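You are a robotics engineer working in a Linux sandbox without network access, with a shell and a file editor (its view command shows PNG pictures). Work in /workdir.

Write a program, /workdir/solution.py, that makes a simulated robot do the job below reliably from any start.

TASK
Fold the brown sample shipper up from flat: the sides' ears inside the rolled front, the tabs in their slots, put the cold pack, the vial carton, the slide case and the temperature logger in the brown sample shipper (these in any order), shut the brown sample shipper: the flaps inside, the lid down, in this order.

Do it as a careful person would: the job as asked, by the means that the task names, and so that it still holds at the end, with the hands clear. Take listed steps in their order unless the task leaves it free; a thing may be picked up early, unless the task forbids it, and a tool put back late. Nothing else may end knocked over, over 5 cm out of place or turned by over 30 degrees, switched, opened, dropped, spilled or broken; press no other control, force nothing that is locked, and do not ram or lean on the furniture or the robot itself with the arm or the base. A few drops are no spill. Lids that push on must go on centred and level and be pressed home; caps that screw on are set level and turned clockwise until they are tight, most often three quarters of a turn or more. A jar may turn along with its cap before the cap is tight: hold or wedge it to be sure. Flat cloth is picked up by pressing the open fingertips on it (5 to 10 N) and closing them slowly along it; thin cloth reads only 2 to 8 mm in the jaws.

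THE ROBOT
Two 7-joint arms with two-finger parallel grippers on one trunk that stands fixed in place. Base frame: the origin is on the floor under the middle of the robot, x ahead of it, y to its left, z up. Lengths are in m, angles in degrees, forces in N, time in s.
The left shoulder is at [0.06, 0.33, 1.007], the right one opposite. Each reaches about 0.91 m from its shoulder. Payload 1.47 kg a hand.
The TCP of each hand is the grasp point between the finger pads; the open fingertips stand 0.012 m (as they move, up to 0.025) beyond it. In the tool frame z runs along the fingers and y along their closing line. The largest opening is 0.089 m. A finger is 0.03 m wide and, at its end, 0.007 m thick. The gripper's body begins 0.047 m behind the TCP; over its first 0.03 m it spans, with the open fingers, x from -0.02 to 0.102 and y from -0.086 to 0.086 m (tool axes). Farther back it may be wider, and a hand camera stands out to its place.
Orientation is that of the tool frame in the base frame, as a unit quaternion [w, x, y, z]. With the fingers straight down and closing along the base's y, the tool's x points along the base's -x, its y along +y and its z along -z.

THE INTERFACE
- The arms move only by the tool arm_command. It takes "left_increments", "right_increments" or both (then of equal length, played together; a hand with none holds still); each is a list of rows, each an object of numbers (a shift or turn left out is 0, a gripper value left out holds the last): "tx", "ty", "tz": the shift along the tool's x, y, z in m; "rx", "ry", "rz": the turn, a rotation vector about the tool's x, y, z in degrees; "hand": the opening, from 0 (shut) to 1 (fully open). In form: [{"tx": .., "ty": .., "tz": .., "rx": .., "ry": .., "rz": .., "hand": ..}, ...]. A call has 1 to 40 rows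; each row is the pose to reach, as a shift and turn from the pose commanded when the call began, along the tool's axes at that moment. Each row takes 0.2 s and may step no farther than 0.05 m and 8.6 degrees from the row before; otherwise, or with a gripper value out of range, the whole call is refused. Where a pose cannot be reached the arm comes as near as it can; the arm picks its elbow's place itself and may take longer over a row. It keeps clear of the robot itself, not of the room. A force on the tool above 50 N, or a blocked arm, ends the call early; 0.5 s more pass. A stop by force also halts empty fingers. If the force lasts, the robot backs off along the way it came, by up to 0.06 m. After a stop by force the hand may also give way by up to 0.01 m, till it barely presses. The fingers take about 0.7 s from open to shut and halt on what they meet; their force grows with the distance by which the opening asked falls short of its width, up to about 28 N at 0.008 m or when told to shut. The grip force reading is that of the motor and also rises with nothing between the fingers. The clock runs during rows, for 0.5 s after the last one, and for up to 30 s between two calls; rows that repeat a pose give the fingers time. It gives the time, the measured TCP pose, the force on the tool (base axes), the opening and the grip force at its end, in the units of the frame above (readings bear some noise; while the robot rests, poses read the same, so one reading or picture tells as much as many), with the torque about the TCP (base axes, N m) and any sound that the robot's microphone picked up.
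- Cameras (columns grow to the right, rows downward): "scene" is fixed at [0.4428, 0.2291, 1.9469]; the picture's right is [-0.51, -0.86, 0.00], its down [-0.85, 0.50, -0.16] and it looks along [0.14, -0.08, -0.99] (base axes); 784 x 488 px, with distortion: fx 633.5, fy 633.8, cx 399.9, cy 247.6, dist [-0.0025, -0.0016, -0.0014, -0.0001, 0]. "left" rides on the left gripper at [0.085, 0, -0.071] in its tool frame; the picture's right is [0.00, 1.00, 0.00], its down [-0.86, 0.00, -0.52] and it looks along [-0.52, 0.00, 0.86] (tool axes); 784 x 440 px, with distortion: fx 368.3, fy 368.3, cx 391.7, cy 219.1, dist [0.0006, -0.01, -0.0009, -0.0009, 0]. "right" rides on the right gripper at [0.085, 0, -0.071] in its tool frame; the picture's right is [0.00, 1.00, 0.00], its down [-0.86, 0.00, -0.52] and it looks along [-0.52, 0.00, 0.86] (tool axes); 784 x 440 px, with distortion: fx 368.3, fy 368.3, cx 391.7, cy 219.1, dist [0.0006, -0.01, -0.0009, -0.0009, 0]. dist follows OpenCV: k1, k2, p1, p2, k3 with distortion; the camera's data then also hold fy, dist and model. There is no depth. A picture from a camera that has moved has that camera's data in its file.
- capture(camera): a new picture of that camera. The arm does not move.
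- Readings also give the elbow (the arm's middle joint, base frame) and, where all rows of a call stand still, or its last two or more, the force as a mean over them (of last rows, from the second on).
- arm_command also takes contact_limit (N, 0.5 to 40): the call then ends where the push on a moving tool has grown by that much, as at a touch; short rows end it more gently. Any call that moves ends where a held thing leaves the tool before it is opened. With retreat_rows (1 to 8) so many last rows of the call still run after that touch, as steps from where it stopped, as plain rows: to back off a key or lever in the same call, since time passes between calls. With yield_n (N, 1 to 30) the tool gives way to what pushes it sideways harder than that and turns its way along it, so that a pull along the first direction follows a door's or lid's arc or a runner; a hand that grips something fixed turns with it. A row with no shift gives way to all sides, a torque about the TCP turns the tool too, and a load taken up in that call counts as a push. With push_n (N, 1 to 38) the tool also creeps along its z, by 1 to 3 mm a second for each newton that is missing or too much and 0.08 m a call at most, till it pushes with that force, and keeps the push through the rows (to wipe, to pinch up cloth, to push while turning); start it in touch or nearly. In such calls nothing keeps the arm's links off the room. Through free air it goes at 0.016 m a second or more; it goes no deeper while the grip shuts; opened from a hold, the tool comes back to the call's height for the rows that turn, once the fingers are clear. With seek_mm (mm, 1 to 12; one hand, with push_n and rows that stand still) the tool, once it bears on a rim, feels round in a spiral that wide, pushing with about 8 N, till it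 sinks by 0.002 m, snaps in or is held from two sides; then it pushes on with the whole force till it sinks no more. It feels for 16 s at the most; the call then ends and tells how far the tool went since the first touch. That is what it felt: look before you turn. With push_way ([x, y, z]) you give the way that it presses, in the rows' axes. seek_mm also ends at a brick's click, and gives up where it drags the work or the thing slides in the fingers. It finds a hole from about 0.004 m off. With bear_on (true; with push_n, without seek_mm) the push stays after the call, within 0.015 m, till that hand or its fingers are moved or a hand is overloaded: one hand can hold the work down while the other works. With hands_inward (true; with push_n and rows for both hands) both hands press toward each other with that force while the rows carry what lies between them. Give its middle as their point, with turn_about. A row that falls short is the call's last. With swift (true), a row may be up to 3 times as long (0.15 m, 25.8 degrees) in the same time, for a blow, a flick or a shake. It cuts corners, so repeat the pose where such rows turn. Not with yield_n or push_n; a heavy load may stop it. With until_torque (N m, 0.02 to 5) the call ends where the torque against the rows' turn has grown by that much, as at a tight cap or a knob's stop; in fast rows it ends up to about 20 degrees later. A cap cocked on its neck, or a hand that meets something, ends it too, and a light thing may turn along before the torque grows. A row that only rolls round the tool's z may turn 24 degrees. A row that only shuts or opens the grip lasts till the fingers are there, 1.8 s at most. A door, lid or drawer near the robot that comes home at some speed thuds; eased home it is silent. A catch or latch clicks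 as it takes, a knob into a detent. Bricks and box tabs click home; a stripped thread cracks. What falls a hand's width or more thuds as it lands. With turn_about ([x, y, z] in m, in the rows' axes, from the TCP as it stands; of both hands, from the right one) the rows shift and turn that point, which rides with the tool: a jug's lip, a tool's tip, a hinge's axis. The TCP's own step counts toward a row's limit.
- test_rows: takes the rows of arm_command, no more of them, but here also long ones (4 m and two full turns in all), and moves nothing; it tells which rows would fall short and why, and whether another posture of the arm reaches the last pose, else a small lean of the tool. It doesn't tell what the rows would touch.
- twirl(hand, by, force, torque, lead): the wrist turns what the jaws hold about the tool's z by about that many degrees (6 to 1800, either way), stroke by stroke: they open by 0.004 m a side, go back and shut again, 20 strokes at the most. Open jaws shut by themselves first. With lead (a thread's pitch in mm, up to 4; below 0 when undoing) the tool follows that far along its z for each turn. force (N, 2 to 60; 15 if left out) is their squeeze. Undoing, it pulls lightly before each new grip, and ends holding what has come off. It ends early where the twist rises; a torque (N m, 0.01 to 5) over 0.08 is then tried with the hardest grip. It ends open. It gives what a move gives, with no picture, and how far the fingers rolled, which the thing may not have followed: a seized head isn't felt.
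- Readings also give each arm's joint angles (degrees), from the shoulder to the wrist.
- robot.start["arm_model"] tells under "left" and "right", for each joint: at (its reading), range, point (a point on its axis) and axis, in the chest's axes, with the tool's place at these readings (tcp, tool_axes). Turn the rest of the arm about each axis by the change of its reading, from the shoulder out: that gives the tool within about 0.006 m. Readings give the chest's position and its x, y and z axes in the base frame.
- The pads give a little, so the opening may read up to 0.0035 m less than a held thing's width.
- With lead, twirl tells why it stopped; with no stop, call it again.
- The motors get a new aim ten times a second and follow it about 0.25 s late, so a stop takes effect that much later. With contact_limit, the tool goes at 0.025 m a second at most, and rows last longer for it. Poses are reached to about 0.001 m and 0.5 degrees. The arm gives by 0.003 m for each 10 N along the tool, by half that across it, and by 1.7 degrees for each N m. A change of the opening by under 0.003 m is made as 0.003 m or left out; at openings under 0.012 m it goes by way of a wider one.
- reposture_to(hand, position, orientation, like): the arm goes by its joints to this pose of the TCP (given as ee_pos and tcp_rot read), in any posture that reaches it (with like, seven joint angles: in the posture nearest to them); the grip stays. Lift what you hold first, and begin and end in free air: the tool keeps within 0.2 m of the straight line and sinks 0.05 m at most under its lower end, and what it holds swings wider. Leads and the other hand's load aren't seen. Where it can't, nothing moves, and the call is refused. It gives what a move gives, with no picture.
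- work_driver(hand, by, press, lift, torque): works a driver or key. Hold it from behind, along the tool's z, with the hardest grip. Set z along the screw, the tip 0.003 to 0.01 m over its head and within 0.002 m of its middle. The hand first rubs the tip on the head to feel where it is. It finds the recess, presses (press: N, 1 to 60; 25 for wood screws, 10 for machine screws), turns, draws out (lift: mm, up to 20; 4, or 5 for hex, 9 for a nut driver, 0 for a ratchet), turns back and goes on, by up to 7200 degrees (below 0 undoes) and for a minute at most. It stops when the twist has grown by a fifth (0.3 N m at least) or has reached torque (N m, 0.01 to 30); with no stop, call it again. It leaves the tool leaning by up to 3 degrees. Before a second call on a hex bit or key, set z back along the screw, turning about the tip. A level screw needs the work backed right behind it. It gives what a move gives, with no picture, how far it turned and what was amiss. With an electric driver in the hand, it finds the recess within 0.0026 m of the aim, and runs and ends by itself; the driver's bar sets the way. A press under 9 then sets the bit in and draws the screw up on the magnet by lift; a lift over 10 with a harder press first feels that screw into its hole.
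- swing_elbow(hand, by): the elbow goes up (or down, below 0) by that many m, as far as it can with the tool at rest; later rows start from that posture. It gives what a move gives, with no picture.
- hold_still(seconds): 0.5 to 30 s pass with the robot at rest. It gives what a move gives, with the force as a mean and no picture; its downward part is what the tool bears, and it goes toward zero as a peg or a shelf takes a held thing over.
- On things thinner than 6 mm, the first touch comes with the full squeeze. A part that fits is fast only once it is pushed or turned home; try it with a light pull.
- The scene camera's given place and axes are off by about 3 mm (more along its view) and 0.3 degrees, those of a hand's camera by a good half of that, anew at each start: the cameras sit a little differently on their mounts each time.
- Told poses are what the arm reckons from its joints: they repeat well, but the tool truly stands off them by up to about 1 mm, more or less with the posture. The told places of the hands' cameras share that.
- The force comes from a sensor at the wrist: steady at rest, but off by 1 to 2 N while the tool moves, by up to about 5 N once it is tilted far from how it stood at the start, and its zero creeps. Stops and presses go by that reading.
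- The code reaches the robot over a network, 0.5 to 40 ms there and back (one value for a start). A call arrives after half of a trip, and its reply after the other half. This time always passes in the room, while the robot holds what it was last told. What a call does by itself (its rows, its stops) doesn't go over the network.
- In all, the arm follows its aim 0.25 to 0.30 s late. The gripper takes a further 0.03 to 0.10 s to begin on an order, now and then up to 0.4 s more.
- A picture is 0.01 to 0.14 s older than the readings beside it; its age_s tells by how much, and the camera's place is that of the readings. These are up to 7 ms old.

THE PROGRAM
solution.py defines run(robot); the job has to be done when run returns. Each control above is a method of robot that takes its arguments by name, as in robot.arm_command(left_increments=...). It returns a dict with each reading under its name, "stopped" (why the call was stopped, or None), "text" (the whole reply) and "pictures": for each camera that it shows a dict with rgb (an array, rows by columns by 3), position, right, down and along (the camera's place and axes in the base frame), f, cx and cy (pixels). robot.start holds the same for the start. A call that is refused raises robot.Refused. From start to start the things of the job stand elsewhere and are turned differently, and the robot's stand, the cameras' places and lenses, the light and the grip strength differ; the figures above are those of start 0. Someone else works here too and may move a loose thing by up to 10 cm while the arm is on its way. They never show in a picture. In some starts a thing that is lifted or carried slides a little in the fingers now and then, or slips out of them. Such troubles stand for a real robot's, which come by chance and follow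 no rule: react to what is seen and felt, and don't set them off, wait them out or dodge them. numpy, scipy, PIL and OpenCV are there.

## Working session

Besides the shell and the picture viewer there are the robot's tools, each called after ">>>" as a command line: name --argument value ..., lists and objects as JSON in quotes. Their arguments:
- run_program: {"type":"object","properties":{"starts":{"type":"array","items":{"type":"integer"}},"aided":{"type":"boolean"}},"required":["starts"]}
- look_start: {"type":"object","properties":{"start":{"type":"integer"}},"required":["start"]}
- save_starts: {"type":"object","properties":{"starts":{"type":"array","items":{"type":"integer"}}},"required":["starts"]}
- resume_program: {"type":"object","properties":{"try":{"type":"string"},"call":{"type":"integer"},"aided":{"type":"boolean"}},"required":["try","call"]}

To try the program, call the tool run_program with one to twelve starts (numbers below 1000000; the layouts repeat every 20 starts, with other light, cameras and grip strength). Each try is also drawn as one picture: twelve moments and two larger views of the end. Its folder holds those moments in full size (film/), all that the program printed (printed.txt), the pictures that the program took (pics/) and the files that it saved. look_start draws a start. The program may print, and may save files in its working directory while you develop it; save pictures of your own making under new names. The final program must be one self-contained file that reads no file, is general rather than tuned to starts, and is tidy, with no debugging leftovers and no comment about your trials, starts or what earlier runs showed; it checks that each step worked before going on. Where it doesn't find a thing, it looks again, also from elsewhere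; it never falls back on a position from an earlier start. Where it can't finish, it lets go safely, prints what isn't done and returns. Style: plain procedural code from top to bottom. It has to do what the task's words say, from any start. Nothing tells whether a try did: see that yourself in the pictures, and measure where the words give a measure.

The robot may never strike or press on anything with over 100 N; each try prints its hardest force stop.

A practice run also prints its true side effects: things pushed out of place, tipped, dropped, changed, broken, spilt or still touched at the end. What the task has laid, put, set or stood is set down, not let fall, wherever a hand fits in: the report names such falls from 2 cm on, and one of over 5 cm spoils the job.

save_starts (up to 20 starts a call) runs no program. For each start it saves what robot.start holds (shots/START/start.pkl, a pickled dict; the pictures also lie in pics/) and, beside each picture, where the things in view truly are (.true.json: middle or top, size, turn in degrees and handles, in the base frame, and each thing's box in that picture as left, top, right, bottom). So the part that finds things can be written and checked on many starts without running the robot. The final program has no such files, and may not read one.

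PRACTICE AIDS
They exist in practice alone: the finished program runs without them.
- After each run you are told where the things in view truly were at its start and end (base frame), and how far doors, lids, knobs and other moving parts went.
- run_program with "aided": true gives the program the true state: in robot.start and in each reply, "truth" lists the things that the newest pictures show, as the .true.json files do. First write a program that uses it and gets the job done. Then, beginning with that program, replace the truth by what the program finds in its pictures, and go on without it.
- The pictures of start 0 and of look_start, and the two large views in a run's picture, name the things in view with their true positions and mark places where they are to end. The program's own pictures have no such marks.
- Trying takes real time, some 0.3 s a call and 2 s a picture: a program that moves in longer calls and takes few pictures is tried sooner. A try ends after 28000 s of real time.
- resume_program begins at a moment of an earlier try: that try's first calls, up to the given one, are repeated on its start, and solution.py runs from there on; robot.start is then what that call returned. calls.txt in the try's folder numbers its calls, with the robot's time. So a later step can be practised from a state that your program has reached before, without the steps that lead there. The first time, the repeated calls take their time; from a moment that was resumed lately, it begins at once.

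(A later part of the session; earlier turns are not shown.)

```bash
cd /workdir && cat see.py
```

```text
def both_sides(*points):
    return list(points) + [(-u, v) for u, v in points]


def blank_panels():
    """Each panel of the blank: its parent, a point on its crease, the way it points when flat, and its outline."""
    panels = {
        'base': (None, (0, 0), U, both_sides((76.5, -91.5), (76.5, 91.5))),
        'front': ('base', (0, -91.5), -V, both_sides((77.5, -91.5), (77.5, -136.5))),
        'roof': ('front', (0, -136.5), -V, both_sides((73, -136.5), (73, -143.3))),
        'inner': ('roof', (0, -143.3), -V, both_sides((73, -143.3), (71, -185.5))),
        'back': ('base', (0, 91.5), V, both_sides((76, 91.5), (76, 136.5))),
        'lid': ('back', (0, 136.5), V, both_sides((71.5, 136.5), (71.5, 309.5))),
        'flap': ('lid', (0, 309.5), V, both_sides((66, 309.5), (55, 345.5))),
    }
    for su, side in ((-1, 'near'), (1, 'far')):
        for name, parent, hinge, out, outline in (
            ('side', 'base', (76.5, 0), su * U, [(76.5, -88.3), (121, -88.3), (121, 88.3), (76.5, 88.3)]),
            ('front ear', side + ' side', (0, -88.3), -V, [(79, -88.3), (119.5, -88.3), (119.5, -127), (109, -146), (79, -146)]),
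            ('back ear', side + ' side', (0, 88.3), V, [(79, 88.3), (119.5, 88.3), (119.5, 121.5), (109, 140.5), (79, 140.5)]),
            ('tab', 'inner', (0, -185.5), -V, [(24, -185.5), (59, -185.5), (59, -188), (24, -188)]),
            ('wing', 'lid', (71.5, 0), su * U, [(71.5, 140.5), (85, 146), (97.5, 161), (108.5, 182), (108.5, 288), (71.5, 302)]),
        ):
            panels[side + ' ' + name] = (parent, (su * hinge[0], hinge[1]), out, [(su * u, v) for u, v in outline])
    return panels


PANELS = blank_panels()
STRAY = 2500
LEAST_MATCH = {'shipper': 0.6} | {name: 0.25 for name in ITEMS}
BEARINGS = np.array([(cosd(a), sind(a)) for a in range(0, 360, 15)]).T
TINT = {'shipper': vec(0.12, 0.14), 'cold pack': vec(-0.52, -0.5), 'vial carton': vec(0.08, 0.64), 'slide case': vec(-0.65, 0.23), 'temperature logger': vec(0.46, 0.44)}


def solids(thing):
    """A thing as convex sets of corners, each marked as firm or as the room that a loose panel may take."""
    if thing in ITEMS:
        return [(np.array([(x, y, z) for x in (-0.5, 0.5) for y in (-0.5, 0.5) for z in (0, 1)]) * ITEMS[thing]['size'], True)]
    found = []
    for name, panel in PANELS.items():
        corners, firm = np.array([(u, v, w) for u, v in panel[3] for w in (0, 3)], float), True
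        while name:
            angles, (name, hinge, out, _) = S['folds'].get(name, (0,)), PANELS[name]
            corners = np.vstack([(corners - (*hinge, 1.5)) @ rot(np.cross(out, W), a).T + (*hinge, 1.5) for a in angles])
            firm = firm and len(angles) == 1
        found.append((corners, firm))
    return found


def placed(points, place):
    """Points of a thing in the base frame; a place is x, y and yaw on the table."""
    return points @ rot(Z, place[2]).T + (place[0], place[1], TABLE)


def take_picture(camera):
    picture = S['robot'].capture(camera=camera)['pictures'][camera]
    return prepared(picture, camera)  #DBG
def prepared(picture, camera):  #DBG
    logs = np.log(cv2.GaussianBlur(picture['rgb'].astype(np.float32), (0, 0), 0.8) + 12)
    return picture | {'name': camera, 'chroma': logs[..., :2] - logs[..., 1:]}


def in_camera(picture, points):
    """Points of the base frame in a camera's axes, corrected for how the camera sits on its mount."""
    mount, frame = S['mount'][picture['name']], np.column_stack([picture[key] for key in ('right', 'down', 'along')])
    return ((points - np.array(picture['position']) * 1000) @ frame + mount[:3]) @ Rotation.from_rotvec(mount[3:], degrees=True).as_matrix()


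def rays(local):
    return local[..., :2] / np.maximum(local[..., 2:], 1)


def chroma_at(picture, ray):
    """The picture's chroma along a grid of rays; not a number outside the picture."""
    x, y = np.moveaxis(np.clip(ray, -2, 2), -1, 0)
    (k1, k2, p1, p2, k3), r = picture.get('dist', np.zeros(5)), x * x + y * y
    gain = 1 + r * (k1 + r * (k2 + r * k3))
    column = picture['f'] * (x * gain + 2 * p1 * x * y + p2 * (r + 2 * x * x)) + picture['cx'] - 0.5
    row = picture.get('fy', picture['f']) * (y * gain + 2 * p2 * x * y + p1 * (r + 2 * y * y)) + picture['cy'] - 0.5
    return cv2.remap(picture['chroma'], column.astype(np.float32), row.astype(np.float32), cv2.INTER_LINEAR, borderValue=(np.nan, np.nan))


def chroma_of(picture, points):
    return chroma_at(picture, rays(in_camera(picture, points)))


def likeness(picture, chroma, thing):
    """How far each chroma has gone from the table's toward the thing's (1), and whether it passes for the thing's."""
    tint, rest = TINT[thing], np.nan_to_num(chroma - S['table'][picture['name']], nan=0)
    along, across = rest @ tint / (tint @ tint), rest @ (tint[1], -tint[0]) / (tint @ tint)
    return along, (along > 0.5) & (along < 2.5) & (np.abs(across) < (0.8 if thing == 'shipper' else 0.45) * along)


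def grid(x, y, z):
    return np.stack(np.broadcast_arrays(np.asarray(x, float)[:, None], y, z), -1)


def search(picture, thing, x, y, yaws):
    """The place on this grid of the table where the thing's outline best frames its colour, and how well (0 to 1)."""
    cell, height = x[1] - x[0], ITEMS[thing]['size'][2] if thing in ITEMS else 3
    top, foot = (likeness(picture, chroma_of(picture, grid(x, y, TABLE + z)), thing)[1].astype(np.float32) for z in (height, 0))
    shape = solids(thing)
    half = int(max(np.linalg.norm(corners[:, :2], axis=1).max() for corners, _ in shape) / cell) + 8
    best = (-1, None)
    for yaw in yaws:
        mask = np.zeros((2 * half + 1,) * 2, np.uint8)
        for corners, _ in shape:
            cv2.fillConvexPoly(mask, cv2.convexHull(np.round((corners @ rot(Z, yaw).T)[:, 1::-1] / cell + half).astype(np.int32)), 1)
        inside, outside = (cv2.distanceTransform(side, cv2.DIST_L2, 3) for side in (mask, 1 - mask))
        rim, around = (inside > 0) & (inside < (3.5 if thing in ITEMS else 8)), (outside > 1) & (outside < 7)
        score = cv2.filter2D(top, -1, rim / rim.sum(), borderType=0) - cv2.filter2D(top * foot, -1, around / around.sum(), borderType=0)
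        i, j = np.unravel_index(score.argmax(), score.shape)
        best = max(best, (score[i, j], vec(x[i], y[j], yaw)), key=lambda entry: entry[0])
    return best[1], best[0]


def silhouette(picture, thing, place, reach):
    """Points on the firm part of a thing's outline in a picture, their outward normals, and the hulls of its solids."""
    points, normals, hulls = [np.zeros((0, 3))], [np.zeros((0, 2))], []
    for corners, firm in solids(thing):
        local = in_camera(picture, placed(corners, place))
        hull = ConvexHull(rays(local))
        hulls.append(hull.equations)
        for ends, equation in zip(hull.simplices, hull.equations):
            n = int(np.linalg.norm(corners[ends[0]] - corners[ends[1]]) / 4)
            if firm and n > 2 and local[ends, 2].min() > 1:
                points.append(np.linspace(*corners[ends], n + 2)[1:-1])
                normals.append(np.tile(equation[:2], (n, 1)))
    points, normals = np.vstack(points), np.vstack(normals)
    local = in_camera(picture, placed(points, place))
    probes = rays(local)[:, None] + normals[:, None] * np.linspace(1, reach + 3, 4)[:, None] / local[:, None, 2:]
    free = ~covered(probes, hulls).any(1) & (local[:, 2] > 80)
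    return points[free], normals[free], hulls


def covered(ray, hulls, margin=0):
    return np.any([(ray @ hull[:, :2].T + hull[:, 2] < margin).all(-1) for hull in hulls], 0)


def find_edges(picture, thing, place, reach):
    """Outline points for which the picture shows an edge within reach, their normals and the edge's ray along them."""
    points, normals, _ = silhouette(picture, thing, place, reach)
    if not len(points):
        return picture, points, normals, np.zeros(0)
    local = in_camera(picture, placed(points, place))
    pitch = np.maximum(0.5 / picture['f'], 0.4 / local[:, 2])
    offsets = np.arange(-int(reach / 0.4) - 4, int(reach / 0.4) + 5) * pitch[:, None]
    chroma = chroma_at(picture, rays(local)[:, None] + normals[:, None] * offsets[..., None])
    along, alike = likeness(picture, chroma, thing)
    along = np.clip(along, -0.3, 1.6)
    step = sum(along[:, 4 - k:-4 - k] - np.roll(along, -k, 1)[:, 4:-4] for k in (1, 2, 3))
    step *= alike[:, :-8] & (along[:, 8:] < 0.5) & np.isfinite(chroma[:, 8:, 0]) & (np.abs(offsets[:, 4:-4]) * local[:, 2:] < reach)
    weight = np.maximum(step - 0.8 * step.max(1, keepdims=True), 0) * (np.abs(np.arange(step.shape[1]) - step.argmax(1)[:, None]) < 4)
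    good = step.max(1) > 1
    edge = (rays(local) * normals).sum(1) + (weight * offsets[:, 4:-4]).sum(1) / np.maximum(weight.sum(1), 1e-9)
    return picture, points[good], normals[good], edge[good]


def misfit(edges, place):
    """How far, in mm, the found edges lie from the outline at this place."""
    apart = []
    for picture, points, normals, edge in edges:
        local = in_camera(picture, placed(points, place))
        apart.append(((rays(local) * normals).sum(1) - edge) * local[:, 2])
    return np.concatenate(apart)


def fit(pictures, thing, guess, cameras=()):
    """Fits a thing's place to the edges in these pictures, and with it the mounts of the named cameras.

    Also gives how many edge points agree along the thing's width and along its length."""
    spread = np.concatenate([(30, 30, 10)] + [np.repeat((3, 0.3) if name == 'scene' else (1.2, 0.17), 3) for name in cameras])
    prior = np.r_[guess, np.zeros(6 * len(cameras))]

    def errors(values):
        S['mount'].update(zip(cameras, values[3:].reshape(-1, 6)))
        apart = misfit(edges, values[:3])
        return np.r_[np.sign(apart) * np.sqrt(np.log1p((apart * 8 / reach) ** 2)), (values - prior) / spread * 2]

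    values = prior
    for reach in (16, 12, 8, 5):
        edges = [find_edges(picture, thing, values[:3], reach) for picture in pictures]
        values = least_squares(errors, values, x_scale=spread, max_nfev=25).x
        S['mount'].update(zip(cameras, values[3:].reshape(-1, 6)))
    agree = np.abs(misfit(edges, values[:3])) < 1.5
    moved = [np.abs(misfit(edges, values[:3] + shift) - misfit(edges, values[:3])) > 0.6 for shift in rot(Z, values[2]).T[:2]]
    S['edges'] = edges  #DBG
    return values[:3], min((agree & sensed).sum() for sensed in moved)


def free_pose(pictures, name, near):
    """An item's middle and axes, however it lies, from how far its colour reaches to all sides in these pictures."""
    corners, span, views = solids(name)[0][0] - (0, 0, ITEMS[name]['size'][2] / 2), np.arange(-85, 85, 0.5), []
    least = 0.8 if TINT[name] @ TINT['shipper'] > 0 else 0.5
    for picture in pictures:
        local = in_camera(picture, near)
        ray = rays(local) + grid(span, span, 0)[..., :2] / local[2]
        along, alike = likeness(picture, chroma_at(picture, ray), name)
        ray = ray[cv2.morphologyEx((alike & (along > least)).astype(np.uint8), cv2.MORPH_OPEN, np.ones((6, 6))) > 0]
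        if len(ray) > 800:
            views.append((picture, (ray @ BEARINGS).max(0), local[2]))
    if len(views) < 3:
        raise Trouble('the %s is not under the hand' % name)

    def errors(values):
        """The values are the middle, the turn and the radius of the edges; parts of the item may be hidden."""
        radius, apart = values[6], []
        points = values[:3] + Rotation.from_rotvec(values[3:6], degrees=True).apply(corners - radius * np.sign(corners))
        for picture, seen, depth in views:
            local = in_camera(picture, points)
            reach = rays(local) @ BEARINGS
            apart.append(((reach + radius * np.hypot(1, reach) / local[:, 2:]).max(0) - seen) * depth)
        apart = np.concatenate(apart)
        return np.r_[np.where(apart > 0, np.sqrt(np.log1p(apart ** 2)), apart / 2), 2 * max(0, TABLE + radius - points[:, 2].min()), radius - 3]

    turns = [Rotation.from_euler('xyz', (*tilt, yaw), degrees=True) for tilt in ((0, 0), (90, 0), (0, 50), (0, -50)) for yaw in (0, 45, 90, 135)]
    rough = [least_squares(errors, np.r_[near, turn.as_rotvec(degrees=True), 3], max_nfev=15) for turn in turns]
    fine = [least_squares(errors, result.x, max_nfev=40) for result in sorted(rough, key=lambda result: result.cost)[:4]]
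    best = min(fine, key=lambda result: result.cost)
    S['costs'] = [round(r.cost) for r in fine], len(views), round(best.x[6], 1)  #DBG
    if best.cost > 30 * len(views) or best.x[2] > TABLE + 70:
        raise Trouble('what lies under the hand is not the %s' % name)
    return best.x[:3], Rotation.from_rotvec(best.x[3:6], degrees=True).as_matrix()


def stray_card(pictures, place):
    """The largest area, in square mm, that a picture shows as card near the shipper but outside its outline."""
    areas, points = [], placed(grid(np.arange(-170, 170, 2), np.arange(-230, 390, 2), 0), place)
    for picture in pictures:
        local = in_camera(picture, points)
        card = likeness(picture, chroma_at(picture, rays(local)), 'shipper')[1] & (local[..., 2] > 80)
        card[card] = ~covered(rays(local[card]), silhouette(picture, 'shipper', place, 0)[2], 3 / local[card][:, 2:])
        areas.append(4 * int(cv2.morphologyEx(card.astype(np.uint8), cv2.MORPH_OPEN, np.ones((3, 3))).sum()))
    S['strays'] = areas  #DBG
    return max(areas)


def best_match(pictures, thing):
    if thing in ITEMS:
        area = *(middle + np.arange(-340, 340, 1.5) for middle in to_base((0, -150, 0))[:2]), range(0, 180, 6)
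    else:
        area = np.arange(0, 1000, 3), np.arange(-500, 800, 3), range(-45, 46, 3)
    return max((search(picture, thing, *area) for picture in pictures), key=lambda match: match[1])


def look_for(thing, pictures):
    """A thing's rough place in these pictures, or failing that in new ones from other places."""
    for hand, x, y in (('right', 480, -130), ('left', 480, 170), ('right', 380, -250), (None, 0, 0)):
        place, score = best_match(pictures, thing)
        log('search', thing, place, round(score, 2))  #DBG
        if score > LEAST_MATCH[thing]:
            return place
        if hand is None:
            raise Trouble('the %s is not to be seen' % thing)
        move({hand: (vec(x, y, 1130), rest_pose(hand)[1], OPEN)})
        pictures = [take_picture(hand)]
        park(hand)


def set_place(place):
    S['place'], S['origin'], S['turn'] = place, vec(place[0], place[1], TABLE), rot(Z, place[2])


def find_shipper():
    """Finds the flat blank, and learns from it each camera's colour cast and how it sits on its mount."""
    unwind()
    rest()
    pictures = [take_picture(camera) for camera in CAMERAS]
    for picture in pictures:
        S['table'][picture['name']] = np.nanmedian(chroma_of(picture, grid(np.arange(500, 800, 5), np.arange(-400, 600, 5), TABLE)), (0, 1))
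    set_place(look_for('shipper', pictures))
    over_lid = in_reach('left', pose((20, 90, 200), rot(V, -20) @ axes(-W, U), gap=OPEN))
    over_front = in_reach('right', (to_base((0, -190, 240)) - (60, 60, 0), rest_pose('right')[1], OPEN))
    move({'left': over_lid, 'right': over_front})
    pictures += [take_picture(hand) for hand in OTHER]
    park('left')
    move({'right': in_reach('right', pose((0, -140, 130), axes(-W, U), gap=OPEN))})
    pictures.append(take_picture('right'))
    middle = placed(grid(np.arange(-55, 56, 5), np.arange(-170, 320, 5), 3), S['place'])
    for camera in CAMERAS:
        chroma = np.vstack([chroma_of(picture, middle) for picture in pictures if picture['name'] == camera])
        card = likeness({'name': camera}, chroma, 'shipper')[1]
        if card.sum() > 100:
            S['table'][camera] = np.median(chroma[card], 0) - TINT['shipper']
    place, support = fit(pictures, 'shipper', S['place'], CAMERAS)
    if support < 100 or stray_card(pictures, place) > STRAY:
        S['mount'] = {camera: np.zeros(6) for camera in CAMERAS}
        raise Trouble('the pictures of the blank do not agree')
    set_place(place)
    S['home'] = place
    seen('found', support)  #DBG


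def shipper_found():
    """Measures where the shipper is now; false if a panel sticks out where it should not."""
    pictures = S['pictures'] = [take_picture(camera) for camera in CAMERAS]
    for lost in (False, True):
        guess = best_match(pictures, 'shipper')[0] if lost else S['place']
        place, support = fit(pictures, 'shipper', guess)
        place = place if support >= 20 else guess
        if stray_card(pictures, place) < STRAY and (support >= 20 or not lost):
            set_place(place)
            seen('look', support)  #DBG
            return True
        log('look failed', place, support, S['strays'])  #DBG
    return False


def look():
    if not shipper_found():
        raise Trouble('the shipper does not look as it should')
```

```bash
cd /workdir && cat fold.py
```

```text
# The way of the rolled front: the angles of its three creases, the finger's place on the inner wall, and its lean.
ROLL = (
    (35, 6, 70, 10, 30), (50, 6, 72, 10, 30), (65, 8, 74, 11, 30), (78, 10, 76, 13, 30), (88, 12, 78, 18, 30),
    (90, 15, 80, 31, 28), (90, 30, 82, 32, 22), (90, 42, 86, 32, 16), (90, 52, 92, 33, 8), (90, 60, 98, 37, 0),
)


def press(hand, newtons, zero):
    """Bears down until the tool feels that much from below, and gives way to what it feels from the side."""
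    down = -W + 0.25 * toward_shoulder(hand, where(hand, TIP))
    for _ in range(7):
        felt = force(hand) - zero
        if felt[2] > newtons - 1.5:
            return
        move({hand: shifted(hand, down * min(0.5 * (newtons - felt[2]) + 0.5, 8) + np.clip(felt * (0.3, 0.3, 0), -3, 3))}, step=4)


def hold(hand, u, v, away, lean, newtons):
    """Presses the shipper on the table with the shut fingertips, the hand leaning along away."""
    R = axes(-W * cosd(lean) - away * sind(lean), -away)
    move({hand: [in_reach(hand, pose((u, v, 130), R, NOSE, 0)), pose((u, v, 10), R, NOSE)]})
    zero = force(hand)
    if not move({hand: pose((u, v, -7), R, NOSE)}, contact_limit=3):
        raise Trouble('the holding hand met nothing')
    press(hand, newtons, zero)
    st('hold')  #DBG
    look()
    if np.linalg.norm(where(hand, NOSE) - (u, v, 3)) > 12:
        raise Trouble('the shipper is not where the hand came down')


def let_go(hand, up):
    p, R = measured(hand)
    move({hand: (p + 3 * Z, R, None)}, step=8)
    move({hand: in_reach(hand, (p + up * Z, R, None))})


def edge_pose(panel, d, w):
    """The shut hand with its narrow face d out from a panel's crease and its tip w above the table."""
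    return pose(panel['hinge'] + panel['out'] * d + W * w, panel['R'], panel['nose'], 0)


def edge_place(hand, panel):
    p = where(hand, panel['nose']) - panel['hinge']
    return p @ panel['out'], p[2]


def flat_panel(u, v, out, width, R=None, rise=None, gap=6):
    """A panel that lies flat, with the hand's orientation and the corner of the fingertips that meets its edge."""
    R = axes(-W, out) if R is None else R
    nose = TIP + vec(-15 * np.sign(R[:, 0] @ out), -5 * np.sign(np.round(R[2, 1], 2)), 0)
    return {'hinge': vec(u, v, 0), 'out': out, 'width': width, 'R': R, 'nose': nose, 'rise': rise or 0.42 * width, 'start': width + gap}


def land(hand, panel):
    """Sets the fingertips on the table beyond a panel's edge; gives the free force and the height asked for."""
    for _ in range(4):
        move({hand: [edge_pose(panel, panel['start'], 30), edge_pose(panel, panel['start'], 8)]})
        zero, w = force(hand), 4
        while w > -4 and force(hand)[2] - zero[2] < 2.5 and edge_place(hand, panel)[1] > -1.5:
            w -= 2
            move({hand: edge_pose(panel, panel['start'], w)}, step=3)
        floor = edge_place(hand, panel)[1]
        if floor < -1.5:
            w, floor = w - floor - 0.3, -0.3
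            move({hand: edge_pose(panel, panel['start'], w)})
        if floor < 2:
            panel['floor'] = floor
            return zero, w
        st('landed high', floor)  #DBG
        move({hand: edge_pose(panel, panel['start'], 30)})
        along = np.cross(W, panel['out'])
        panel['hinge'] = panel['hinge'] - 18 * along * np.sign(along @ (panel['hinge'] - (0, 150, 0)) + 0.1)
    raise Trouble('something lies where the finger has to go')


def lift_edge(hand, panel, newtons=17):
    """Presses on a flat panel's edge and carries it up, so that the crease keeps a bend."""
    holder, out, width, start = OTHER[hand], panel['out'], panel['width'], panel['start']
    outward = -out @ toward_shoulder(hand, panel['hinge'] + out * width)
    for attempt in range(3):
        zero, w = land(hand, panel)
        floor, d, push, braced, more = panel['floor'], width + 2, 0, 0, 4
        for _ in range(8):
            brace = max(0, min(12, 3 + 0.6 * push) - braced)
            d, w, braced = d - more, w - 0.4 * more * max(0, outward), braced + brace
            move({hand: edge_pose(panel, d, w), holder: shifted(holder, out * brace)}, step=2.5)
            felt, (edge, high) = force(hand) - zero, edge_place(hand, panel)
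            push = felt @ out
            st('push', round(d, 1), round(w, 1), round(edge, 1), round(high, 1), round(floor, 1))  #DBG
            more = np.clip((newtons + 1 - push) * 0.5 + 0.1 * felt[2] * max(0, -outward), 0, 5)
            w += np.clip(floor - high + 0.4 * (felt[2] - 3), -2, 3)
            if (push > newtons - 2 and felt[2] < 5) or edge < width - 12:
                break
        met = push > newtons / 2
        for step in range(10 if met else 0):
            a = np.degrees(np.arcsin(max(0, high - floor) / width))
            ahead = a + (5 if step == 0 else 8)
            d -= width * (cosd(a) - cosd(ahead)) + np.clip((newtons - push) * 0.5, -1, 3)
            w += width * (sind(ahead) - sind(a))
            move({hand: edge_pose(panel, d, w)}, step=4)
            push = (force(hand) - zero) @ out
            st('lift', round(edge_place(hand, panel)[1], 1))  #DBG
            if push < 3:
                break
            edge, high = edge_place(hand, panel)
            edge += width - np.sqrt(width ** 2 - (high - floor) ** 2)
            if high - floor > panel['rise']:
                wait(1.5)
                break
        if met:
            panel['hinge'] = panel['hinge'] + out * (edge - width)
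        move({hand: edge_pose(panel, start + 3, 25 if met else 3), holder: shifted(holder, out * -0.6 * braced)})
        if push >= 3 or not met:
            return


def crease(hand, panel, angle, dwell, aside=0):
    """Raises a flat panel by its edge and folds it over by angle, while the other hand holds the card."""
    width, start = panel['width'], panel['start']

    def arc(a):
        s, c, push = sind(a), cosd(a), np.interp(a, [20, 60], [6, 3])
        if a <= 90:
            d, w = width * c + 1.5 * s - push, 1.5 + width * s - 1.5 * c - np.interp(a, [50, 85], [7, 10])
        else:
            d, w = (width - 9) * c + (1.5 - push) * s, 1.5 + (width - 9) * s - (1.5 - push) * c
        return clear(d, w, np.interp(a, [45, 90], [0, 1]))

    def clear(d, w, part=1):
        p, R, gap = edge_pose(panel, d, w)
        return p + S['turn'] @ V * aside * part, R, gap

    move({hand: in_reach(hand, edge_pose(panel, start + 1, 70))})
    for attempt in range(3):
        lift_edge(hand, panel)
        move({hand: edge_pose(panel, start + 2, 7)})
        move({hand: edge_pose(panel, start + 2, max(panel['floor'], 0) + 1)}, step=3)
        st('free')  #DBG
        zero = force(hand)
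        move({hand: arc(10)}, step=4)
        move({hand: [arc(a) for a in (18, 27, 36, 45)]})
        st('45', S['reading'][hand + '_elbow'])  #DBG
        borne = np.linalg.norm(force(hand) - zero)
        move({hand: [arc(a) for a in np.linspace(45, angle, 11)[1:]]})
        st('max', np.array(edge_place(hand, panel)))  #DBG
        borne = max(borne, np.linalg.norm(force(hand) - zero))
        if dwell:
            wait(dwell)
        back = start - width / 2 - 4
        move({hand: [arc(a) for a in (120, 95) if a < angle] + [clear(back, width + 2), in_reach(hand, clear(back, 95))]})
        st('rest')  #DBG
        if borne > 1.8:
            return
    raise Trouble('a panel does not come up')


def bend_ear(hand, su, sv):
    """Swings an ear of a raised side in and far past its place, so that it rests square."""
    name = '%s %s ear' % ('near' if su < 0 else 'far', 'front' if sv < 0 else 'back')
    if bent(name):
        return
    up, inward, along = vec(su * sind(12), 0, cosd(12)), vec(-su * cosd(12), 0, sind(12)), sv * V
    root = vec(su * 76.5, sv * 88.3, 1.5) + 13 * up
    R = axes(-W, along)
    R = lean_for_reach(hand, [root + vec(su * u, sv * v, 30) for u, v in ((30, 35), (-30, 25), (-45, -15), (-20, -40))], R, toward_shoulder(hand, root)) @ R
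    outline = np.array([(x, y * side, z) for x in (-15, 15) for side in (-1, 1) for y, z in ((5, 0), (12, -7), (13, -18))]) @ R.T

    def arc(a, r=33, high=0):
        normal = inward * cosd(a) - along * sind(a)
        return pose(root + r * (along * cosd(a) + inward * sind(a)) - normal * (1.5 + max(outline @ normal)) + W * (high + max(0, -5 - min(outline[:, 2]))), R, TIP, 0)

    S['folds'][name] = (0, 50, 105)
    move({hand: [in_reach(hand, arc(-20, 38, 80)), arc(-20, 38, 45), arc(-20, 38, 4)]})
    move({hand: [arc(a) for a in (0, 20, 40, 60, 80, 100, 115, 130, 145, 157, 168)]})
    st('ear')  #DBG
    wait(3)
    move({hand: [arc(140), arc(110), arc(75), arc(65, 38), arc(65, 38, 70)]})
    st('ear rest')  #DBG
    S['folds'][name] = (80, 105)


def bent(name):
    return min(S['folds'].get(name, (0,))) > 0


def raise_panel(name, rests, *how):
    """Creases a panel that is still flat, and notes between which angles it then rests."""
    if not bent(name):
        S['folds'][name] = (0, rests[1] / 2, rests[1])
        crease(*how)
        S['folds'][name] = rests


def far_lifter(v):
    """The hand for a far panel's edge and the way it leans; the left elbow swings wide unless the shipper is turned to it."""
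    within = stretch('right', *pose((135, v, 0), rot(U, 30) @ axes(-W, -U))[:2]) < REACH + 10
    return ('right', -1) if within and S['place'][2] < 3 else ('left', 1)


def raise_far_side():
    lifter, sv = far_lifter(42)
    hold(OTHER[lifter], -30, 20 if sv > 0 else 62, -sv * V, 40, 27)
    air(lifter, ((110, 42 + 160 * sv, 130), -U))
    raise_panel('far side', (62, 90), lifter, flat_panel(76.5, 42, U, 44.5, rot(U, -30 * sv) @ axes(-W, -U)), 142, 4, 25 * sv)
    air(lifter, ((110, 42 + 180 * sv, 130), -U))
    let_go(OTHER[lifter], 70)


def raise_near_side():
    hold('right', 25, -40, -V, 40, 27)
    air('left', ((-130, 200, 130), -U))
    raise_panel('near side', (62, 90), 'left', flat_panel(-76.5, -35, -U, 44.5), 142, 4, 30)
    air('left', ((-100, 190, 130), -U), ((-100, 190, 130), V))
    look()
    bend_ear('left', -1, 1)
    bend_ear('left', 1, 1)
    air('left', ((0, 170, 170), V))
    let_go('right', 100)


def slant_for(point):
    """The least lean toward the robot, about the shipper's length, with which the right hand reaches a point."""
    return next((a for a in range(0, 30, 2) if stretch('right', *pose(point, rot(V, -a) @ axes(-W, U))[:2]) < FULL_REACH - 5), 30)


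def free_spot(places):
    """Where along the inner wall's edge the items leave most room for the finger."""
    def room(u):
        return min(10, clearance(placed(grid((u - 13, u, u + 13), (-188, -200, -213, -226), 0), S['place']), places)) - 0.02 * abs(u)

    return max((0, -15, 15, -32, 32, -42, 42, -52, 52, -69, 69), key=room)


def curl_front():
    """Bends the front ears in, then creases the inner wall and the front wall so that both keep a bend."""
    u = free_spot(find_items())
    air('right', ((40, -200, 160), -V))
    hold('left', 0, 35, V, 30, 27)
    bend_ear('right', 1, -1)
    air('right', ((0, -170, 130), -V))
    bend_ear('right', -1, -1)
    R = rot(V, -slant_for((u, -100, 65))) @ axes(-W, -V)
    inner = flat_panel(u, -143.3, -V, 44.7 if 20 < abs(u) < 62 else 42.2, R, rise=29)
    S['folds'] = {'roof': (0, 12), 'front': (0, 6)} | S['folds']
    raise_panel('inner', (50, 85), 'right', inner, 135, 1)
    raise_panel('front', (28, 62), 'right', flat_panel(u, inner['hinge'][1] + 51.8, -V, 53.3, R, rise=26, gap=30), 80, 3)
    let_go('left', 110)


def chain(a, b, c, s):
    """The point (v, w) on the inner wall's outside, s from its crease, at these angles of the front's creases."""
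    v = -91.5 - 45 * cosd(a) - 6.8 * cosd(a + b) - s * cosd(a + b + c) - 1.5 * sind(a + b + c)
    w = 1.5 + 45 * sind(a) + 6.8 * sind(a + b) + s * sind(a + b + c) - 1.5 * cosd(a + b + c)
    return v, w


def square_sides():
    """Draws both sides upright with the left fingers on the back ears, and holds the shipper down by them."""
    R = axes(-W, V)

    def tips(w, gap):
        return pose((0, 87, w), R, (0, 0, tip_z(gap)), gap)

    move({'left': [tips(110, 89), tips(57, 89)]})
    zero = force('left')
    for w, gap in ((50, 89), (47, 82), (44, 75), (41, 69), (38, 63), (31, 66)):
        move({'left': tips(w, gap)})
        st('sq', w, opening('left'))  #DBG
    if force('left')[2] - zero[2] < 3:
        raise Trouble('the back ears are not under the fingers')


def roll_front(slant):
    """Stands the front wall up, rolls the inner wall over the ears and pinches it against the front wall."""
    def finger(v, w, lean, gap):
        return pose((slant - 5, v, w), rot(U, lean) @ rot(V, -slant) @ axes(-W, U), (-15, -gap / 2, tip_z(gap)), gap)

    move({'right': [in_reach('right', finger(-160, 100, 30, 40)), finger(-148, 50, 30, 40)]})
    S['folds'] |= {'front': (28, 60, 92), 'roof': (0, 45, 90), 'inner': (50, 95, 140)}
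    for a, b, c, s, lean in ROLL:
        v, w = chain(a, b, c, s)
        move({'right': finger(v, w, lean, (v + 93.5) / cosd(lean) if a == 90 else 39)}, step=6, turn=4)
        st('roll', a, b, c, opening('right'), S['reading']['right_gripper_force'])  #DBG
        if force('right')[2] > 18:
            raise Trouble('the inner wall jams')
    move({'right': finger(-72, 10, 0, 22)})
    move({'right': finger(-85, 10, 0, 0)})
    st('g', opening('right'), S['reading']['right_gripper_force'])  #DBG
    if opening('right') > 26:
        raise Trouble('the inner wall has not rolled over')


def seat_tabs(slant):
    """Presses on the rolled front with the left hand while the right one works the tabs into their slots."""
    let_go('left', 50)
    air('left', ((-30, 170, 130), V), ((-30, 170, 130), -U))
    corner = TIP + vec(15, 0, 0)
    for back, aside in ((10, 0), (10, 8), (20, 8), (20, 16), (25, 24)):
        R = rot(U, -back) @ rot(V, -max(30, 28 + slant) - aside) @ axes(-W, -U)
        way = [pose(point, R, corner) for point in ((-75, 0, 120), (-68, -50, 68), (-64, -85.5, 57), (-64, -91, 35))]
        if can_reach('left', way):
            break
    log('lean', back, aside, slant)  #DBG
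    move({'left': way[:-1]})
    zero, S['clicks'] = force('left'), 0
    for newtons in (24, 30, 34, 36):
        move({'right': shifted('right', (0, 0, 0), 10)})
        press('left', newtons, zero)
        st('pressed', where('left', corner))  #DBG
        move({'right': shifted('right', (0, 0, 0), 0)})
        st('shut', where('left', corner), opening('right'))  #DBG
        move({'right': shifted('right', (0, 0, 0), 12)})
        st('light', where('left', corner), opening('right'), S['clicks'])  #DBG
        if S['clicks'] >= 2:
            press('left', 38, zero)
            wait(3)
            st('home', where('left', corner))  #DBG
            break
    let_go('left', 15)
    move({'left': way[1::-1]})
    park('left')
    move({'right': shifted('right', (0, 0, 0), 36)})
    move({'right': shifted('right', (0, 20, 0), 80)})
    let_go('right', 100)
    st('up')  #DBG
    if S['clicks'] < 2:
        raise Trouble('the tabs did not click home')


def front_slant(shift=np.zeros(3)):
    return next((a for a in range(0, 30, 2) if slant_for(shift + (a, -70, 60)) <= a), 30)


def draw_nearer():
    """Drags the shipper toward the right shoulder, so that the right hand need not lean into the left one's way."""
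    if front_slant() > 10:
        way, places, far = toward_shoulder('right', vec(0, -70, 0)), find_items(), 0
        front = grid((-60, -20, 20, 60), (-160, -195), 0)
        while far < 100 and front_slant(far * way) > 6 and clearance(placed(front + (far + 5) * way, S['place']), places) > 0:
            far += 5
        hold('left', 0, 35, V, 30, 10)
        move({'left': shifted('left', far * way)}, step=4)
        set_place(S['place'] + S['turn'] @ way * far)
        st('drawn', far)  #DBG
        let_go('left', 110)


def lock_front():
    if len(S['folds']['front']) > 1:
        slant = front_slant()
        square_sides()
        roll_front(slant)
        seat_tabs(slant)
        S['folds'] |= {name: (90,) for name in S['folds']}
```

```bash
cd /workdir && cat load.py lid.py
```

```text
def outside(points, half):
    """How far points lie outside a rectangle around the origin; below 0 inside it."""
    out = np.abs(points[..., :2]) - half
    return np.linalg.norm(np.maximum(out, 0), axis=-1) + np.minimum(out.max(-1), 0)


def clearance(points, places):
    """How far these points of the base frame stay from the items at these places."""
    apart = [outside((points - (x, y, 0)) @ rot(Z, yaw), np.divide(ITEMS[name]['size'][:2], 2)).min() for name, (x, y, yaw) in places.items()]
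    return min(apart, default=99)


def find_items():
    """The places of all items; those that are loaded go along with the shipper."""
    places = {name: vec(*to_base((*ITEMS[name]['spot'], 0))[:2], S['place'][2] + 90) for name in S['loaded']}
    return places | {name: fit(S['pictures'], name, look_for(name, S['pictures']))[0] for name in ITEMS if name not in places}


def in_shipper_frame(place):
    return to_box((place[0], place[1], TABLE)), rot(Z, place[2] - S['place'][2]) @ U


def from_walls(place):
    return outside(in_shipper_frame(place)[0], WALLS)


def survey(hand, name, near):
    """An item's place from pictures taken around it; notes how high and at what slant it lies."""
    (p, R), pictures = S['aim'][hand], []
    for by in ((0, 0, 0), (0, 90, 0), (80, 0, 0), (0, -90, 0)):
        move({hand: in_reach(hand, (vec(*(p + R @ by)[:2], TABLE + 135), R, OPEN))})
        pictures.append(take_picture(hand))
    middle, frame = free_pose(pictures + [take_picture('scene')], name, vec(near[0], near[1], TABLE + 20))
    move({hand: (p, R, None)})
    up, high = S['turn'].T @ frame[:, 2] * np.sign(frame[2, 2]), middle[2] - TABLE
    if high > ITEMS[name]['size'][2] / 2 + 3 * (from_walls(middle) < 0) + 4.5:
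        S['askew'][name] = (max(high - 10, 3), up)
    along = frame[:, 0] if abs(frame[2, 0]) < abs(frame[2, 1]) else np.cross(frame[:, 1], Z)
    surveyed(name, middle, frame)  #DBG
    return vec(middle[0], middle[1], np.degrees(np.arctan2(along[1], along[0])))


def close_look(hand, name, near):
    """An item's place in a new picture of the hand's camera, taken from the label in the middle of its top."""
    picture, around, (length, width, height) = take_picture(hand), np.arange(-150, 150, 1.5), ITEMS[name]['size']
    guess, score = search(picture, name, near[0] + around, near[1] + around, range(0, 180, 6))
    if score < LEAST_MATCH[name]:
        raise Trouble('the %s is not under the hand' % name)
    S['askew'].pop(name, None)
    x, y = (np.arange(-side / 2 - 6, side / 2 + 6, 0.4) for side in (length, width))
    top = placed(grid(x, y, height + 3 * (from_walls(guess) < 0)), guess)
    coloured = likeness(picture, chroma_of(picture, top), name)[0] > 0.5
    for outline in cv2.findContours(coloured.astype(np.uint8), cv2.RETR_LIST, cv2.CHAIN_APPROX_NONE)[0]:
        (column, row), sides, turn = cv2.minAreaRect(outline)
        if np.abs(0.4 * np.sort(sides) - (0.5 * width, 0.72 * length)).max() < 3.5:
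            middle = placed(vec(x[0] + 0.4 * row, y[0] + 0.4 * column, 0), guess)
            seen_item(name, vec(middle[0], middle[1], guess[2] - (turn + 45) % 90 + 45), score, np.round(0.4 * np.sort(sides) - (0.5 * width, 0.72 * length), 1))  #DBG
            return vec(middle[0], middle[1], guess[2] - (turn + 45) % 90 + 45)
    seen_item(name, guess, score, 'NO LABEL')  #DBG
    return survey(hand, name, guess)


def grip_pose(grip, end, high, gap=None):
    """The pose that holds an item high over one end of its way, the hand's top leaning away from the camera's side."""
    centre, camera, lean = grip[end]
    R = rot(np.cross(camera, W), lean) @ axes(-W, camera)
    point = centre + W * (4.5 + 15 * abs(sind(lean)) + high) + camera * 5 * sind(lean)
    return in_reach(grip['hand'], pose(point, R, (0, 0, tip_z(grip['width'])), gap), FULL_REACH + 5)


def grip_point(name, centre, along):
    """Where the fingers take an item; one that lies askew is taken higher up and away from the walls."""
    if name not in S['askew']:
        return centre
    return max((centre + by * along for by in (0, 10, -10)), key=lambda point: min(abs(outside(point, WALLS)), 40)) + W * S['askew'][name][0]


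def wrist_room(hand, R):
    """How many degrees this orientation is from the ends of the wrist's range."""
    yaw = lean_and_yaw(hand, R)[1] * (1 if hand == 'left' else -1)
    return min(yaw, 315 - yaw)


def finger_room(name, side):
    """How far the fingers stay from the walls and the other items when they take this one by its width (side 1) or its length (0)."""
    half, others = ITEMS[name]['size'][side] / 2, {other: place for other, place in S['items'].items() if other != name}
    fingers = placed(grid((-15, 0, 15), (-half - 18, -half - 7, half + 7, half + 18), 0) @ rot(Z, 90 - 90 * side), S['items'][name])
    return min(clearance(fingers, others), np.abs(outside((fingers - S['origin']) @ S['turn'], WALLS)).min() - 10)


def free_table(name):
    """A place before the shipper where an item can be set down on its way."""
    others = {other: place for other, place in S['items'].items() if other != name}
    u = max((0, 40, -40, 80), key=lambda u: min(0, clearance(placed(grid((u - 40, u, u + 40), (-185, -150, -115), 0), S['place']), others)))
    return vec(u, -150, 0)


def plan_grip(name, side, goal, steepest):
    """The hand, the least lean and the camera's side at both ends with which an arm takes an item and lays it flat at its goal."""
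    plans, (centre, along) = [], in_shipper_frame(S['items'][name] + (0, 0, 90 - 90 * side))
    centre, up = grip_point(name, centre, along), S['askew'].get(name, (0, W))[1]
    for hand, lean, here, there in product(OTHER, range(-15, steepest + 1, 5), (along, -along), (V, -V)):
        level = lean + np.degrees(np.arctan2(up @ here, up[2]))
        tipped = np.clip(level, -15, 45 if there[1] > 0 else steepest if name not in S['askew'] else 15)
        grip = {'hand': hand, 'width': ITEMS[name]['size'][side], 'from': (centre, here, lean), 'to': (goal, there, tipped)}
        ends = [grip_pose(grip, 'from', 30), grip_pose(grip, 'to', 60)]
        far = max(stretch(hand, p, R) for p, R, _ in ends)
        if far < FULL_REACH and all(wrist_room(hand, R) > 0 for _, R, _ in ends) and abs(up @ np.cross(W, along)) < 0.7:
            yaws = [lean_and_yaw(hand, R)[1] for _, R, _ in ends]
            cost = abs(lean) + abs(level - tipped) + 0.03 * (np.ptp(yaws) + np.abs(yaws).max()) + 4 * (hand == 'left') + 0.3 * max(0, far - REACH)
            plans.append((cost, grip))
    return min(plans, key=lambda plan: plan[0])[1] if plans else None


def choose_grip(name):
    """A grip that takes an item to its spot, or else one that brings it to the free table before the shipper."""
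    choices = [(1, vec(*ITEMS[name]['spot'], 3), 30), (1, free_table(name), 45), (0, free_table(name), 45)][name in S['askew']:]
    for choice in sorted(choices, key=lambda choice: -min(finger_room(name, choice[0]), -5)):
        grip = plan_grip(name, *choice)
        if grip:
            return grip
    raise Trouble('the %s is out of reach' % name)


def make_way(hand):
    side = 1 if hand == 'left' else -1
    aside = vec(300, 470 * side, 1130)
    if np.linalg.norm(S['aim'][hand][0] - aside) > 5:
        park(hand)
        move({hand: (aside, rot(Z, 50 * side) @ DOWN, OPEN)})


def pick_up(name):
    """Looks at an item from close by and grips it."""
    for _ in range(4):
        grip, before, askew = choose_grip(name), S['items'][name], name in S['askew']
        hand, width, (_, here, lean) = grip['hand'], grip['width'], grip['from']
        log(name, hand, grip['from'], grip['to'], width, round(finger_room(name, 1)))  #DBG
        make_way(OTHER[hand])
        move({hand: [grip_pose(grip, 'from', high, width + 10) for high in (115, 80)]})
        place = S['items'][name] = close_look(hand, name, before)
        if np.linalg.norm((place - before)[:2]) < 15 and abs(sind(place[2] - before[2])) < 0.25 and askew == (name in S['askew']):
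            break
    else:
        raise Trouble('the %s does not stay in place' % name)
    centre, along = in_shipper_frame(place)
    here = max((rot(W, turn) @ along for turn in (0, 90, 180, 270)), key=lambda way: way @ here)
    grip['from'] = (grip_point(name, centre, here), here, lean)
    move({hand: grip_pose(grip, 'from', 55 if askew or from_walls(place) < 70 else 24, width + 10)})
    if move({hand: grip_pose(grip, 'from', 0)}, contact_limit=4):
        st('met', where(hand, vec(0, 0, tip_z(width))))  #DBG
        move({hand: shifted(hand, (0, 0, 0), width + 3)})
        if move({hand: grip_pose(grip, 'from', 0)}, contact_limit=8):
            raise Trouble('the fingers met something on the way to the %s' % name)
    move({hand: grip_pose(grip, 'from', 0, width - 9)})
    st('grip', opening(hand))  #DBG
    check_grip(grip, name)
    return grip


def check_grip(grip, name):
    if abs(opening(grip['hand']) - grip['width'] + 1) > 4:
        raise Trouble('the %s is not in the fingers' % name)


def lower_item(grip, name, way):
    """Carries an item along this way and lowers it till it rests; gives how far above its goal that is."""
    move({grip['hand']: way}, step=30, carrying=True)
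    st('over', opening(grip['hand']))  #DBG
    check_grip(grip, name)
    move({grip['hand']: grip_pose(grip, 'to', -3.5)}, carrying=True, contact_limit=3)
    st('down', opening(grip['hand']), where(grip['hand'], vec(0, 0, tip_z(grip['width']))))  #DBG
    return (measured(grip['hand'])[0] - grip_pose(grip, 'to', 0)[0])[2]


def carry(name):
    """Sets an item down at its spot in the shipper, or before the shipper; true if it is the spot."""
    grip = pick_up(name)
    hand, (goal, there, lean) = grip['hand'], grip['to']
    S['carrier'], high, at_spot = hand, 95 if name in S['askew'] else 58, goal[2] > 0
    grip['wall'] = (vec(goal[0], -150, 0), there, lean)
    low = grip['from'][0][1] < -170 and name not in S['askew']
    way = [('from', 8), ('from', 28), ('wall', high)] if low else [('from', 8), ('from', high - grip['from'][0][2] / 2)]
    if lower_item(grip, name, [grip_pose(grip, *point) for point in way + [('to', high - goal[2])]]) > 12 and at_spot:
        S['loaded'], at_spot, over = [], False, grip_pose(grip, 'to', 85)
        grip['to'] = (free_table(name), there, lean)
        lower_item(grip, name, [over, grip_pose(grip, 'to', 85)])
    move({hand: shifted(hand, (0, 0, 0), grip['width'] + 6)})
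    S['carrier'] = None
    S['askew'].pop(name, None)
    move({hand: grip_pose(grip, 'to', 80)}, step=20)
    if at_spot:
        S['items'][name] = close_look(hand, name, to_base(goal))
    return at_spot and name not in S['askew']


def load_items():
    """Takes first what lies in or near the shipper, then what leaves the fingers most room."""
    while S['carries'] < 18:
        S['items'], S['carries'] = find_items(), S['carries'] + 1
        left = [name for name in ITEMS if name not in S['loaded']]
        name = max(left, key=lambda name: (-np.digitize(from_walls(S['items'][name]), (0, 85)), finger_room(name, 1)))
        laid = carry(name)
        rest()
        look()
        centre, along = in_shipper_frame(S['items'][name])
        if laid and np.linalg.norm(centre[:2] - ITEMS[name]['spot']) < 7 and abs(along[0]) < 0.15:
            S['loaded'].append(name)
        if len(S['loaded']) == len(ITEMS):
            return
    raise Trouble('not all items are at their spots')


def side_pose(side, v, high, gap, tilt=0):
    """The right fingers astride a side; tilt turns them with the shipper about its front edge."""
    R = rot(U, 30) @ axes(-W, -V)
    return pose(vec(0, -93, 0) + rot(U, tilt) @ (vec(76.5 * side, 93 + v, 28) - high * R[:, 2]), rot(U, tilt) @ R, (0, 0, tip_z(3)), gap)


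def take_side(side, v):
    move({'right': [in_reach('right', side_pose(side, v, 100, 26)), side_pose(side, v, 35, 26), side_pose(side, v, 0, 26)]})
    move({'right': side_pose(side, v, 0, 0)})
    st('side', opening('right'))  #DBG
    if not 1 < opening('right') < 6:
        raise Trouble('the side is not in the fingers')


def slide_shipper(x, y):
    """Draws the shipper by its near side to this place, square to the robot."""
    if np.abs(S['place'] - (x, y, 0)).max() > 8:
        take_side(-1, 0)
        set_place(vec(x, y, 0))
        move({'right': side_pose(-1, 0, 0, 0)}, step=15, turn=2)
        move({'right': side_pose(-1, 0, 0, 26)})
        move({'right': in_reach('right', side_pose(-1, 0, 70, 26))})
        st('slid')  #DBG


def slide_for_creases():
    """The lid's end comes to lie where the base lay, so that the hand has free room around it."""
    x, y, _ = S['home']
    nearer = np.clip(x - 540, 0, 40)
    slide_shipper(x - nearer, max(y - 245, -100) if nearer < 30 else -100)


def slide_for_shutting():
    """The far wing comes within reach of the upright right hand."""
    x = S['place'][0]
    slide_shipper(x, -100 if x < 520 else -160)


def crease_near_wing():
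    hold('right', 25, 215, -V, 40, 29)
    air('left', ((-130, 260, 200), -U))
    raise_panel('near wing', (30, 60), 'left', flat_panel(-71.5, 235, -U, 37), 96, 0)
    air('left', ((-50, 330, 130), -U))
    let_go('right', 100)


def crease_far_wing():
    lifter, sv = far_lifter(248)
    hold(OTHER[lifter], -15, 260 - 15 * sv, -sv * V, 40, 29)
    air(lifter, ((110, 260 + 110 * sv, 130), -U))
    raise_panel('far wing', (30, 60), lifter, flat_panel(71.5, 260 + 12 * sv, U, 37, rot(U, -30 * sv) @ axes(-W, -U)), 96, 0)
    air(lifter, ((60, 260 + 110 * sv, 130), -U))
    let_go(OTHER[lifter], 100)


def crease_flap():
    hold('right', 0, 195, -V, 40, 29)
    air('left', ((0, 380, 130), V))
    raise_panel('flap', (80, 115), 'left', flat_panel(0, 309.5, V, 36), 170, 5)
    let_go('right', 100)


def lid_axes(a):
    """The lid's hinge, its direction and its outer normal when it has swung by a from flat."""
    wall = min(90, max(0.6 * a, a - 11))
    return vec(0, 91.5 + 45 * cosd(wall), 1.5 + 45 * sind(wall)), vec(0, cosd(a), sind(a)), vec(0, sind(a), -cosd(a))


def lid_pose(a):
    """The shut left fingers behind the lid."""
    hinge, along, normal = lid_axes(a)
    R = rot(U, -42) @ axes(-W, -V)
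    if a < 50:
        return pose(hinge + 173 * along + 1.5 * normal, R, TIP + vec(15, 0, -22), 0)
    return pose(hinge + 151 * along + normal * (1.5 + 15 * abs(R[:, 0] @ normal)), R, TIP, 0)


def straddle_pose(a, edge, depth, push=0):
    """One left finger on the lid, the other beside its near wing: edge out from the middle and depth under the lid."""
    hinge, along, normal = lid_axes(a)
    lean = np.degrees(np.arcsin((depth + 1.5) / OPEN))
    R = rot(U, np.clip(a - 180, -46, -27)) @ rot(V, -lean) @ axes(-W, -V)
    point = hinge + 136 * along + (OPEN * cosd(lean) - edge) * U + normal * (1.5 + 15 * abs(R[:, 0] @ normal) - push)
    return pose(point, R, (0, np.sign(R[0, 1]) * OPEN / 2, tip_z(OPEN)), OPEN)


def far_wing_pose(a, edge, depth):
    """The shut right fingers beside the far wing: edge out from the middle and depth under the lid."""
    hinge, along, normal = lid_axes(a)
    R = rot(V, 3) @ axes(-W, U)
    deepest = min(R @ vec(0, y * side, z) @ normal for side in (-1, 1) for y, z in ((5, 0), (12, -7)))
    return pose(hinge + 122 * along + edge * U - normal * (depth + deepest), R, NOSE, 0)


def get_under_lid():
    """Tips the shipper so that the left fingers get under the flat lid, and lifts the lid's end."""
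    take_side(1, 15)
    R = rot(U, -40) @ axes(-W, -V)
    move({'left': [pose((0, 360, 120), R, TIP, 0), pose((0, 345, 13), R, TIP, 0)]})
    move({'right': side_pose(1, 15, 0, 0, 7)}, step=6, turn=2)
    move({'left': pose((0, 295, 13), R, TIP, 0)}, step=15)
    move({'right': side_pose(1, 15, 0, 0), 'left': lid_pose(12)}, step=6, turn=2)
    move({'right': side_pose(1, 15, 0, 16)})
    move({'right': side_pose(1, -45, 0, 16)}, step=20)
    move({'right': side_pose(1, -45, 0, 0)})
    st('regrip')  #DBG
    move({'left': [lid_pose(a) for a in (20, 30, 40, 49)]}, step=20)


def get_behind_lid():
    take_side(1, -45)
    p, R, _ = lid_pose(50)
    move({'left': [(p + S['turn'] @ by, R, 0) for by in (vec(0, 80, 70), vec(0, 60, 0))]})


def swing_lid():
    """Swings the lid over till it is half shut, and brings a finger beside each wing."""
    move({'left': [lid_pose(a) for a in (60, 70, 80, 90, 100)]}, step=20)
    move({'left': [straddle_pose(105, 110, -1.5), straddle_pose(110, 110, -1.5), straddle_pose(120, 105, 35), straddle_pose(134, 105, 35)]}, step=15)
    st('lid')  #DBG
    wait(3)
    move({'right': side_pose(1, -45, 0, 20)})
    move({'right': side_pose(1, -45, 40, 20)}, step=15)
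    move({'right': [in_reach('right', shifted('right', (65, -10, 10), 0)), in_reach('right', far_wing_pose(134, 118, 35), FULL_REACH), far_wing_pose(134, 105, 35)]})
    st('free')  #DBG


def tuck_wings():
    """Squeezes both wings square between the hands and lowers the lid till the sides have caught them."""
    def both(a, edge, depth, squeeze):
        return {'left': straddle_pose(a, edge - 3 - squeeze, depth), 'right': far_wing_pose(a, edge - squeeze, depth)}

    for fold, squeeze in ((46, 0), (57, 0.5), (68, 1), (79, 2), (90, 3)):
        move(both(134, 71.5 + 37 * cosd(fold) + 1.5 * sind(fold), 6 + 37 * sind(fold), squeeze), step=3)
        st('fold', fold)  #DBG
    for squeeze in (6.5, 9, 12):
        move(both(134, 73, 43, squeeze), step=4)
        st('squeeze', squeeze)  #DBG
        zero = force('left')
        for a in (137, 140, 144, 148, 153):
            move(both(a, 73, 43, squeeze), step=8)
            st('lower', a)  #DBG
            if force('left')[2] - zero[2] > 6:
                break
        else:
            move(both(153, 88, 43, 0), step=5)
            st('off')  #DBG
            move({'right': in_reach('right', shifted('right', (25, 0, 60)))})
            return
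    raise Trouble('the wings do not go inside')


def press_lid():
    """Presses the lid down till it is flush; it must get there with little force."""
    zero = force('left')
    for a, push in ((158, 0), (163, 0), (168, 0), (172, 0), (176, 0), (180, 0), (180, 3), (180, 6)):
        move({'left': straddle_pose(a, 92, 15, push)}, step=6)
        st('lid', a, push)  #DBG
        if force('left')[2] - zero[2] > (12 if a < 180 else 8 + 3 * push):
            raise Trouble('the lid does not go down')
    wait(4)
    let_go('left', 100)


def lid_state():
    """How the lid stands in new pictures."""
    for state, back, lid in (('caught', (85, 92), (55, 75, 92)), ('raised', (35, 55, 75), (5, 35)), ('flat', (0, 15), (0, 10))):
        S['folds'] |= {'back': back, 'lid': lid}
        if shipper_found():
            return state
    raise Trouble('the lid does not look as it should')


def shut_lid():
    state = lid_state() if 'lid' in S['folds'] else 'flat'
    log('lid is', state)  #DBG
    S['folds'] |= {'back': (0, 45, 90), 'lid': (0, 45, 90)}
    if state == 'caught':
        p, R, _ = straddle_pose(150, 92, 15)
        move({'left': [(p + 70 * Z, R, OPEN), (p, R, OPEN)]})
    else:
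        if state == 'flat':
            get_under_lid()
        else:
            get_behind_lid()
        swing_lid()
        tuck_wings()
    press_lid()
    S['folds'] |= {name: (90,) for name in S['folds']}
```

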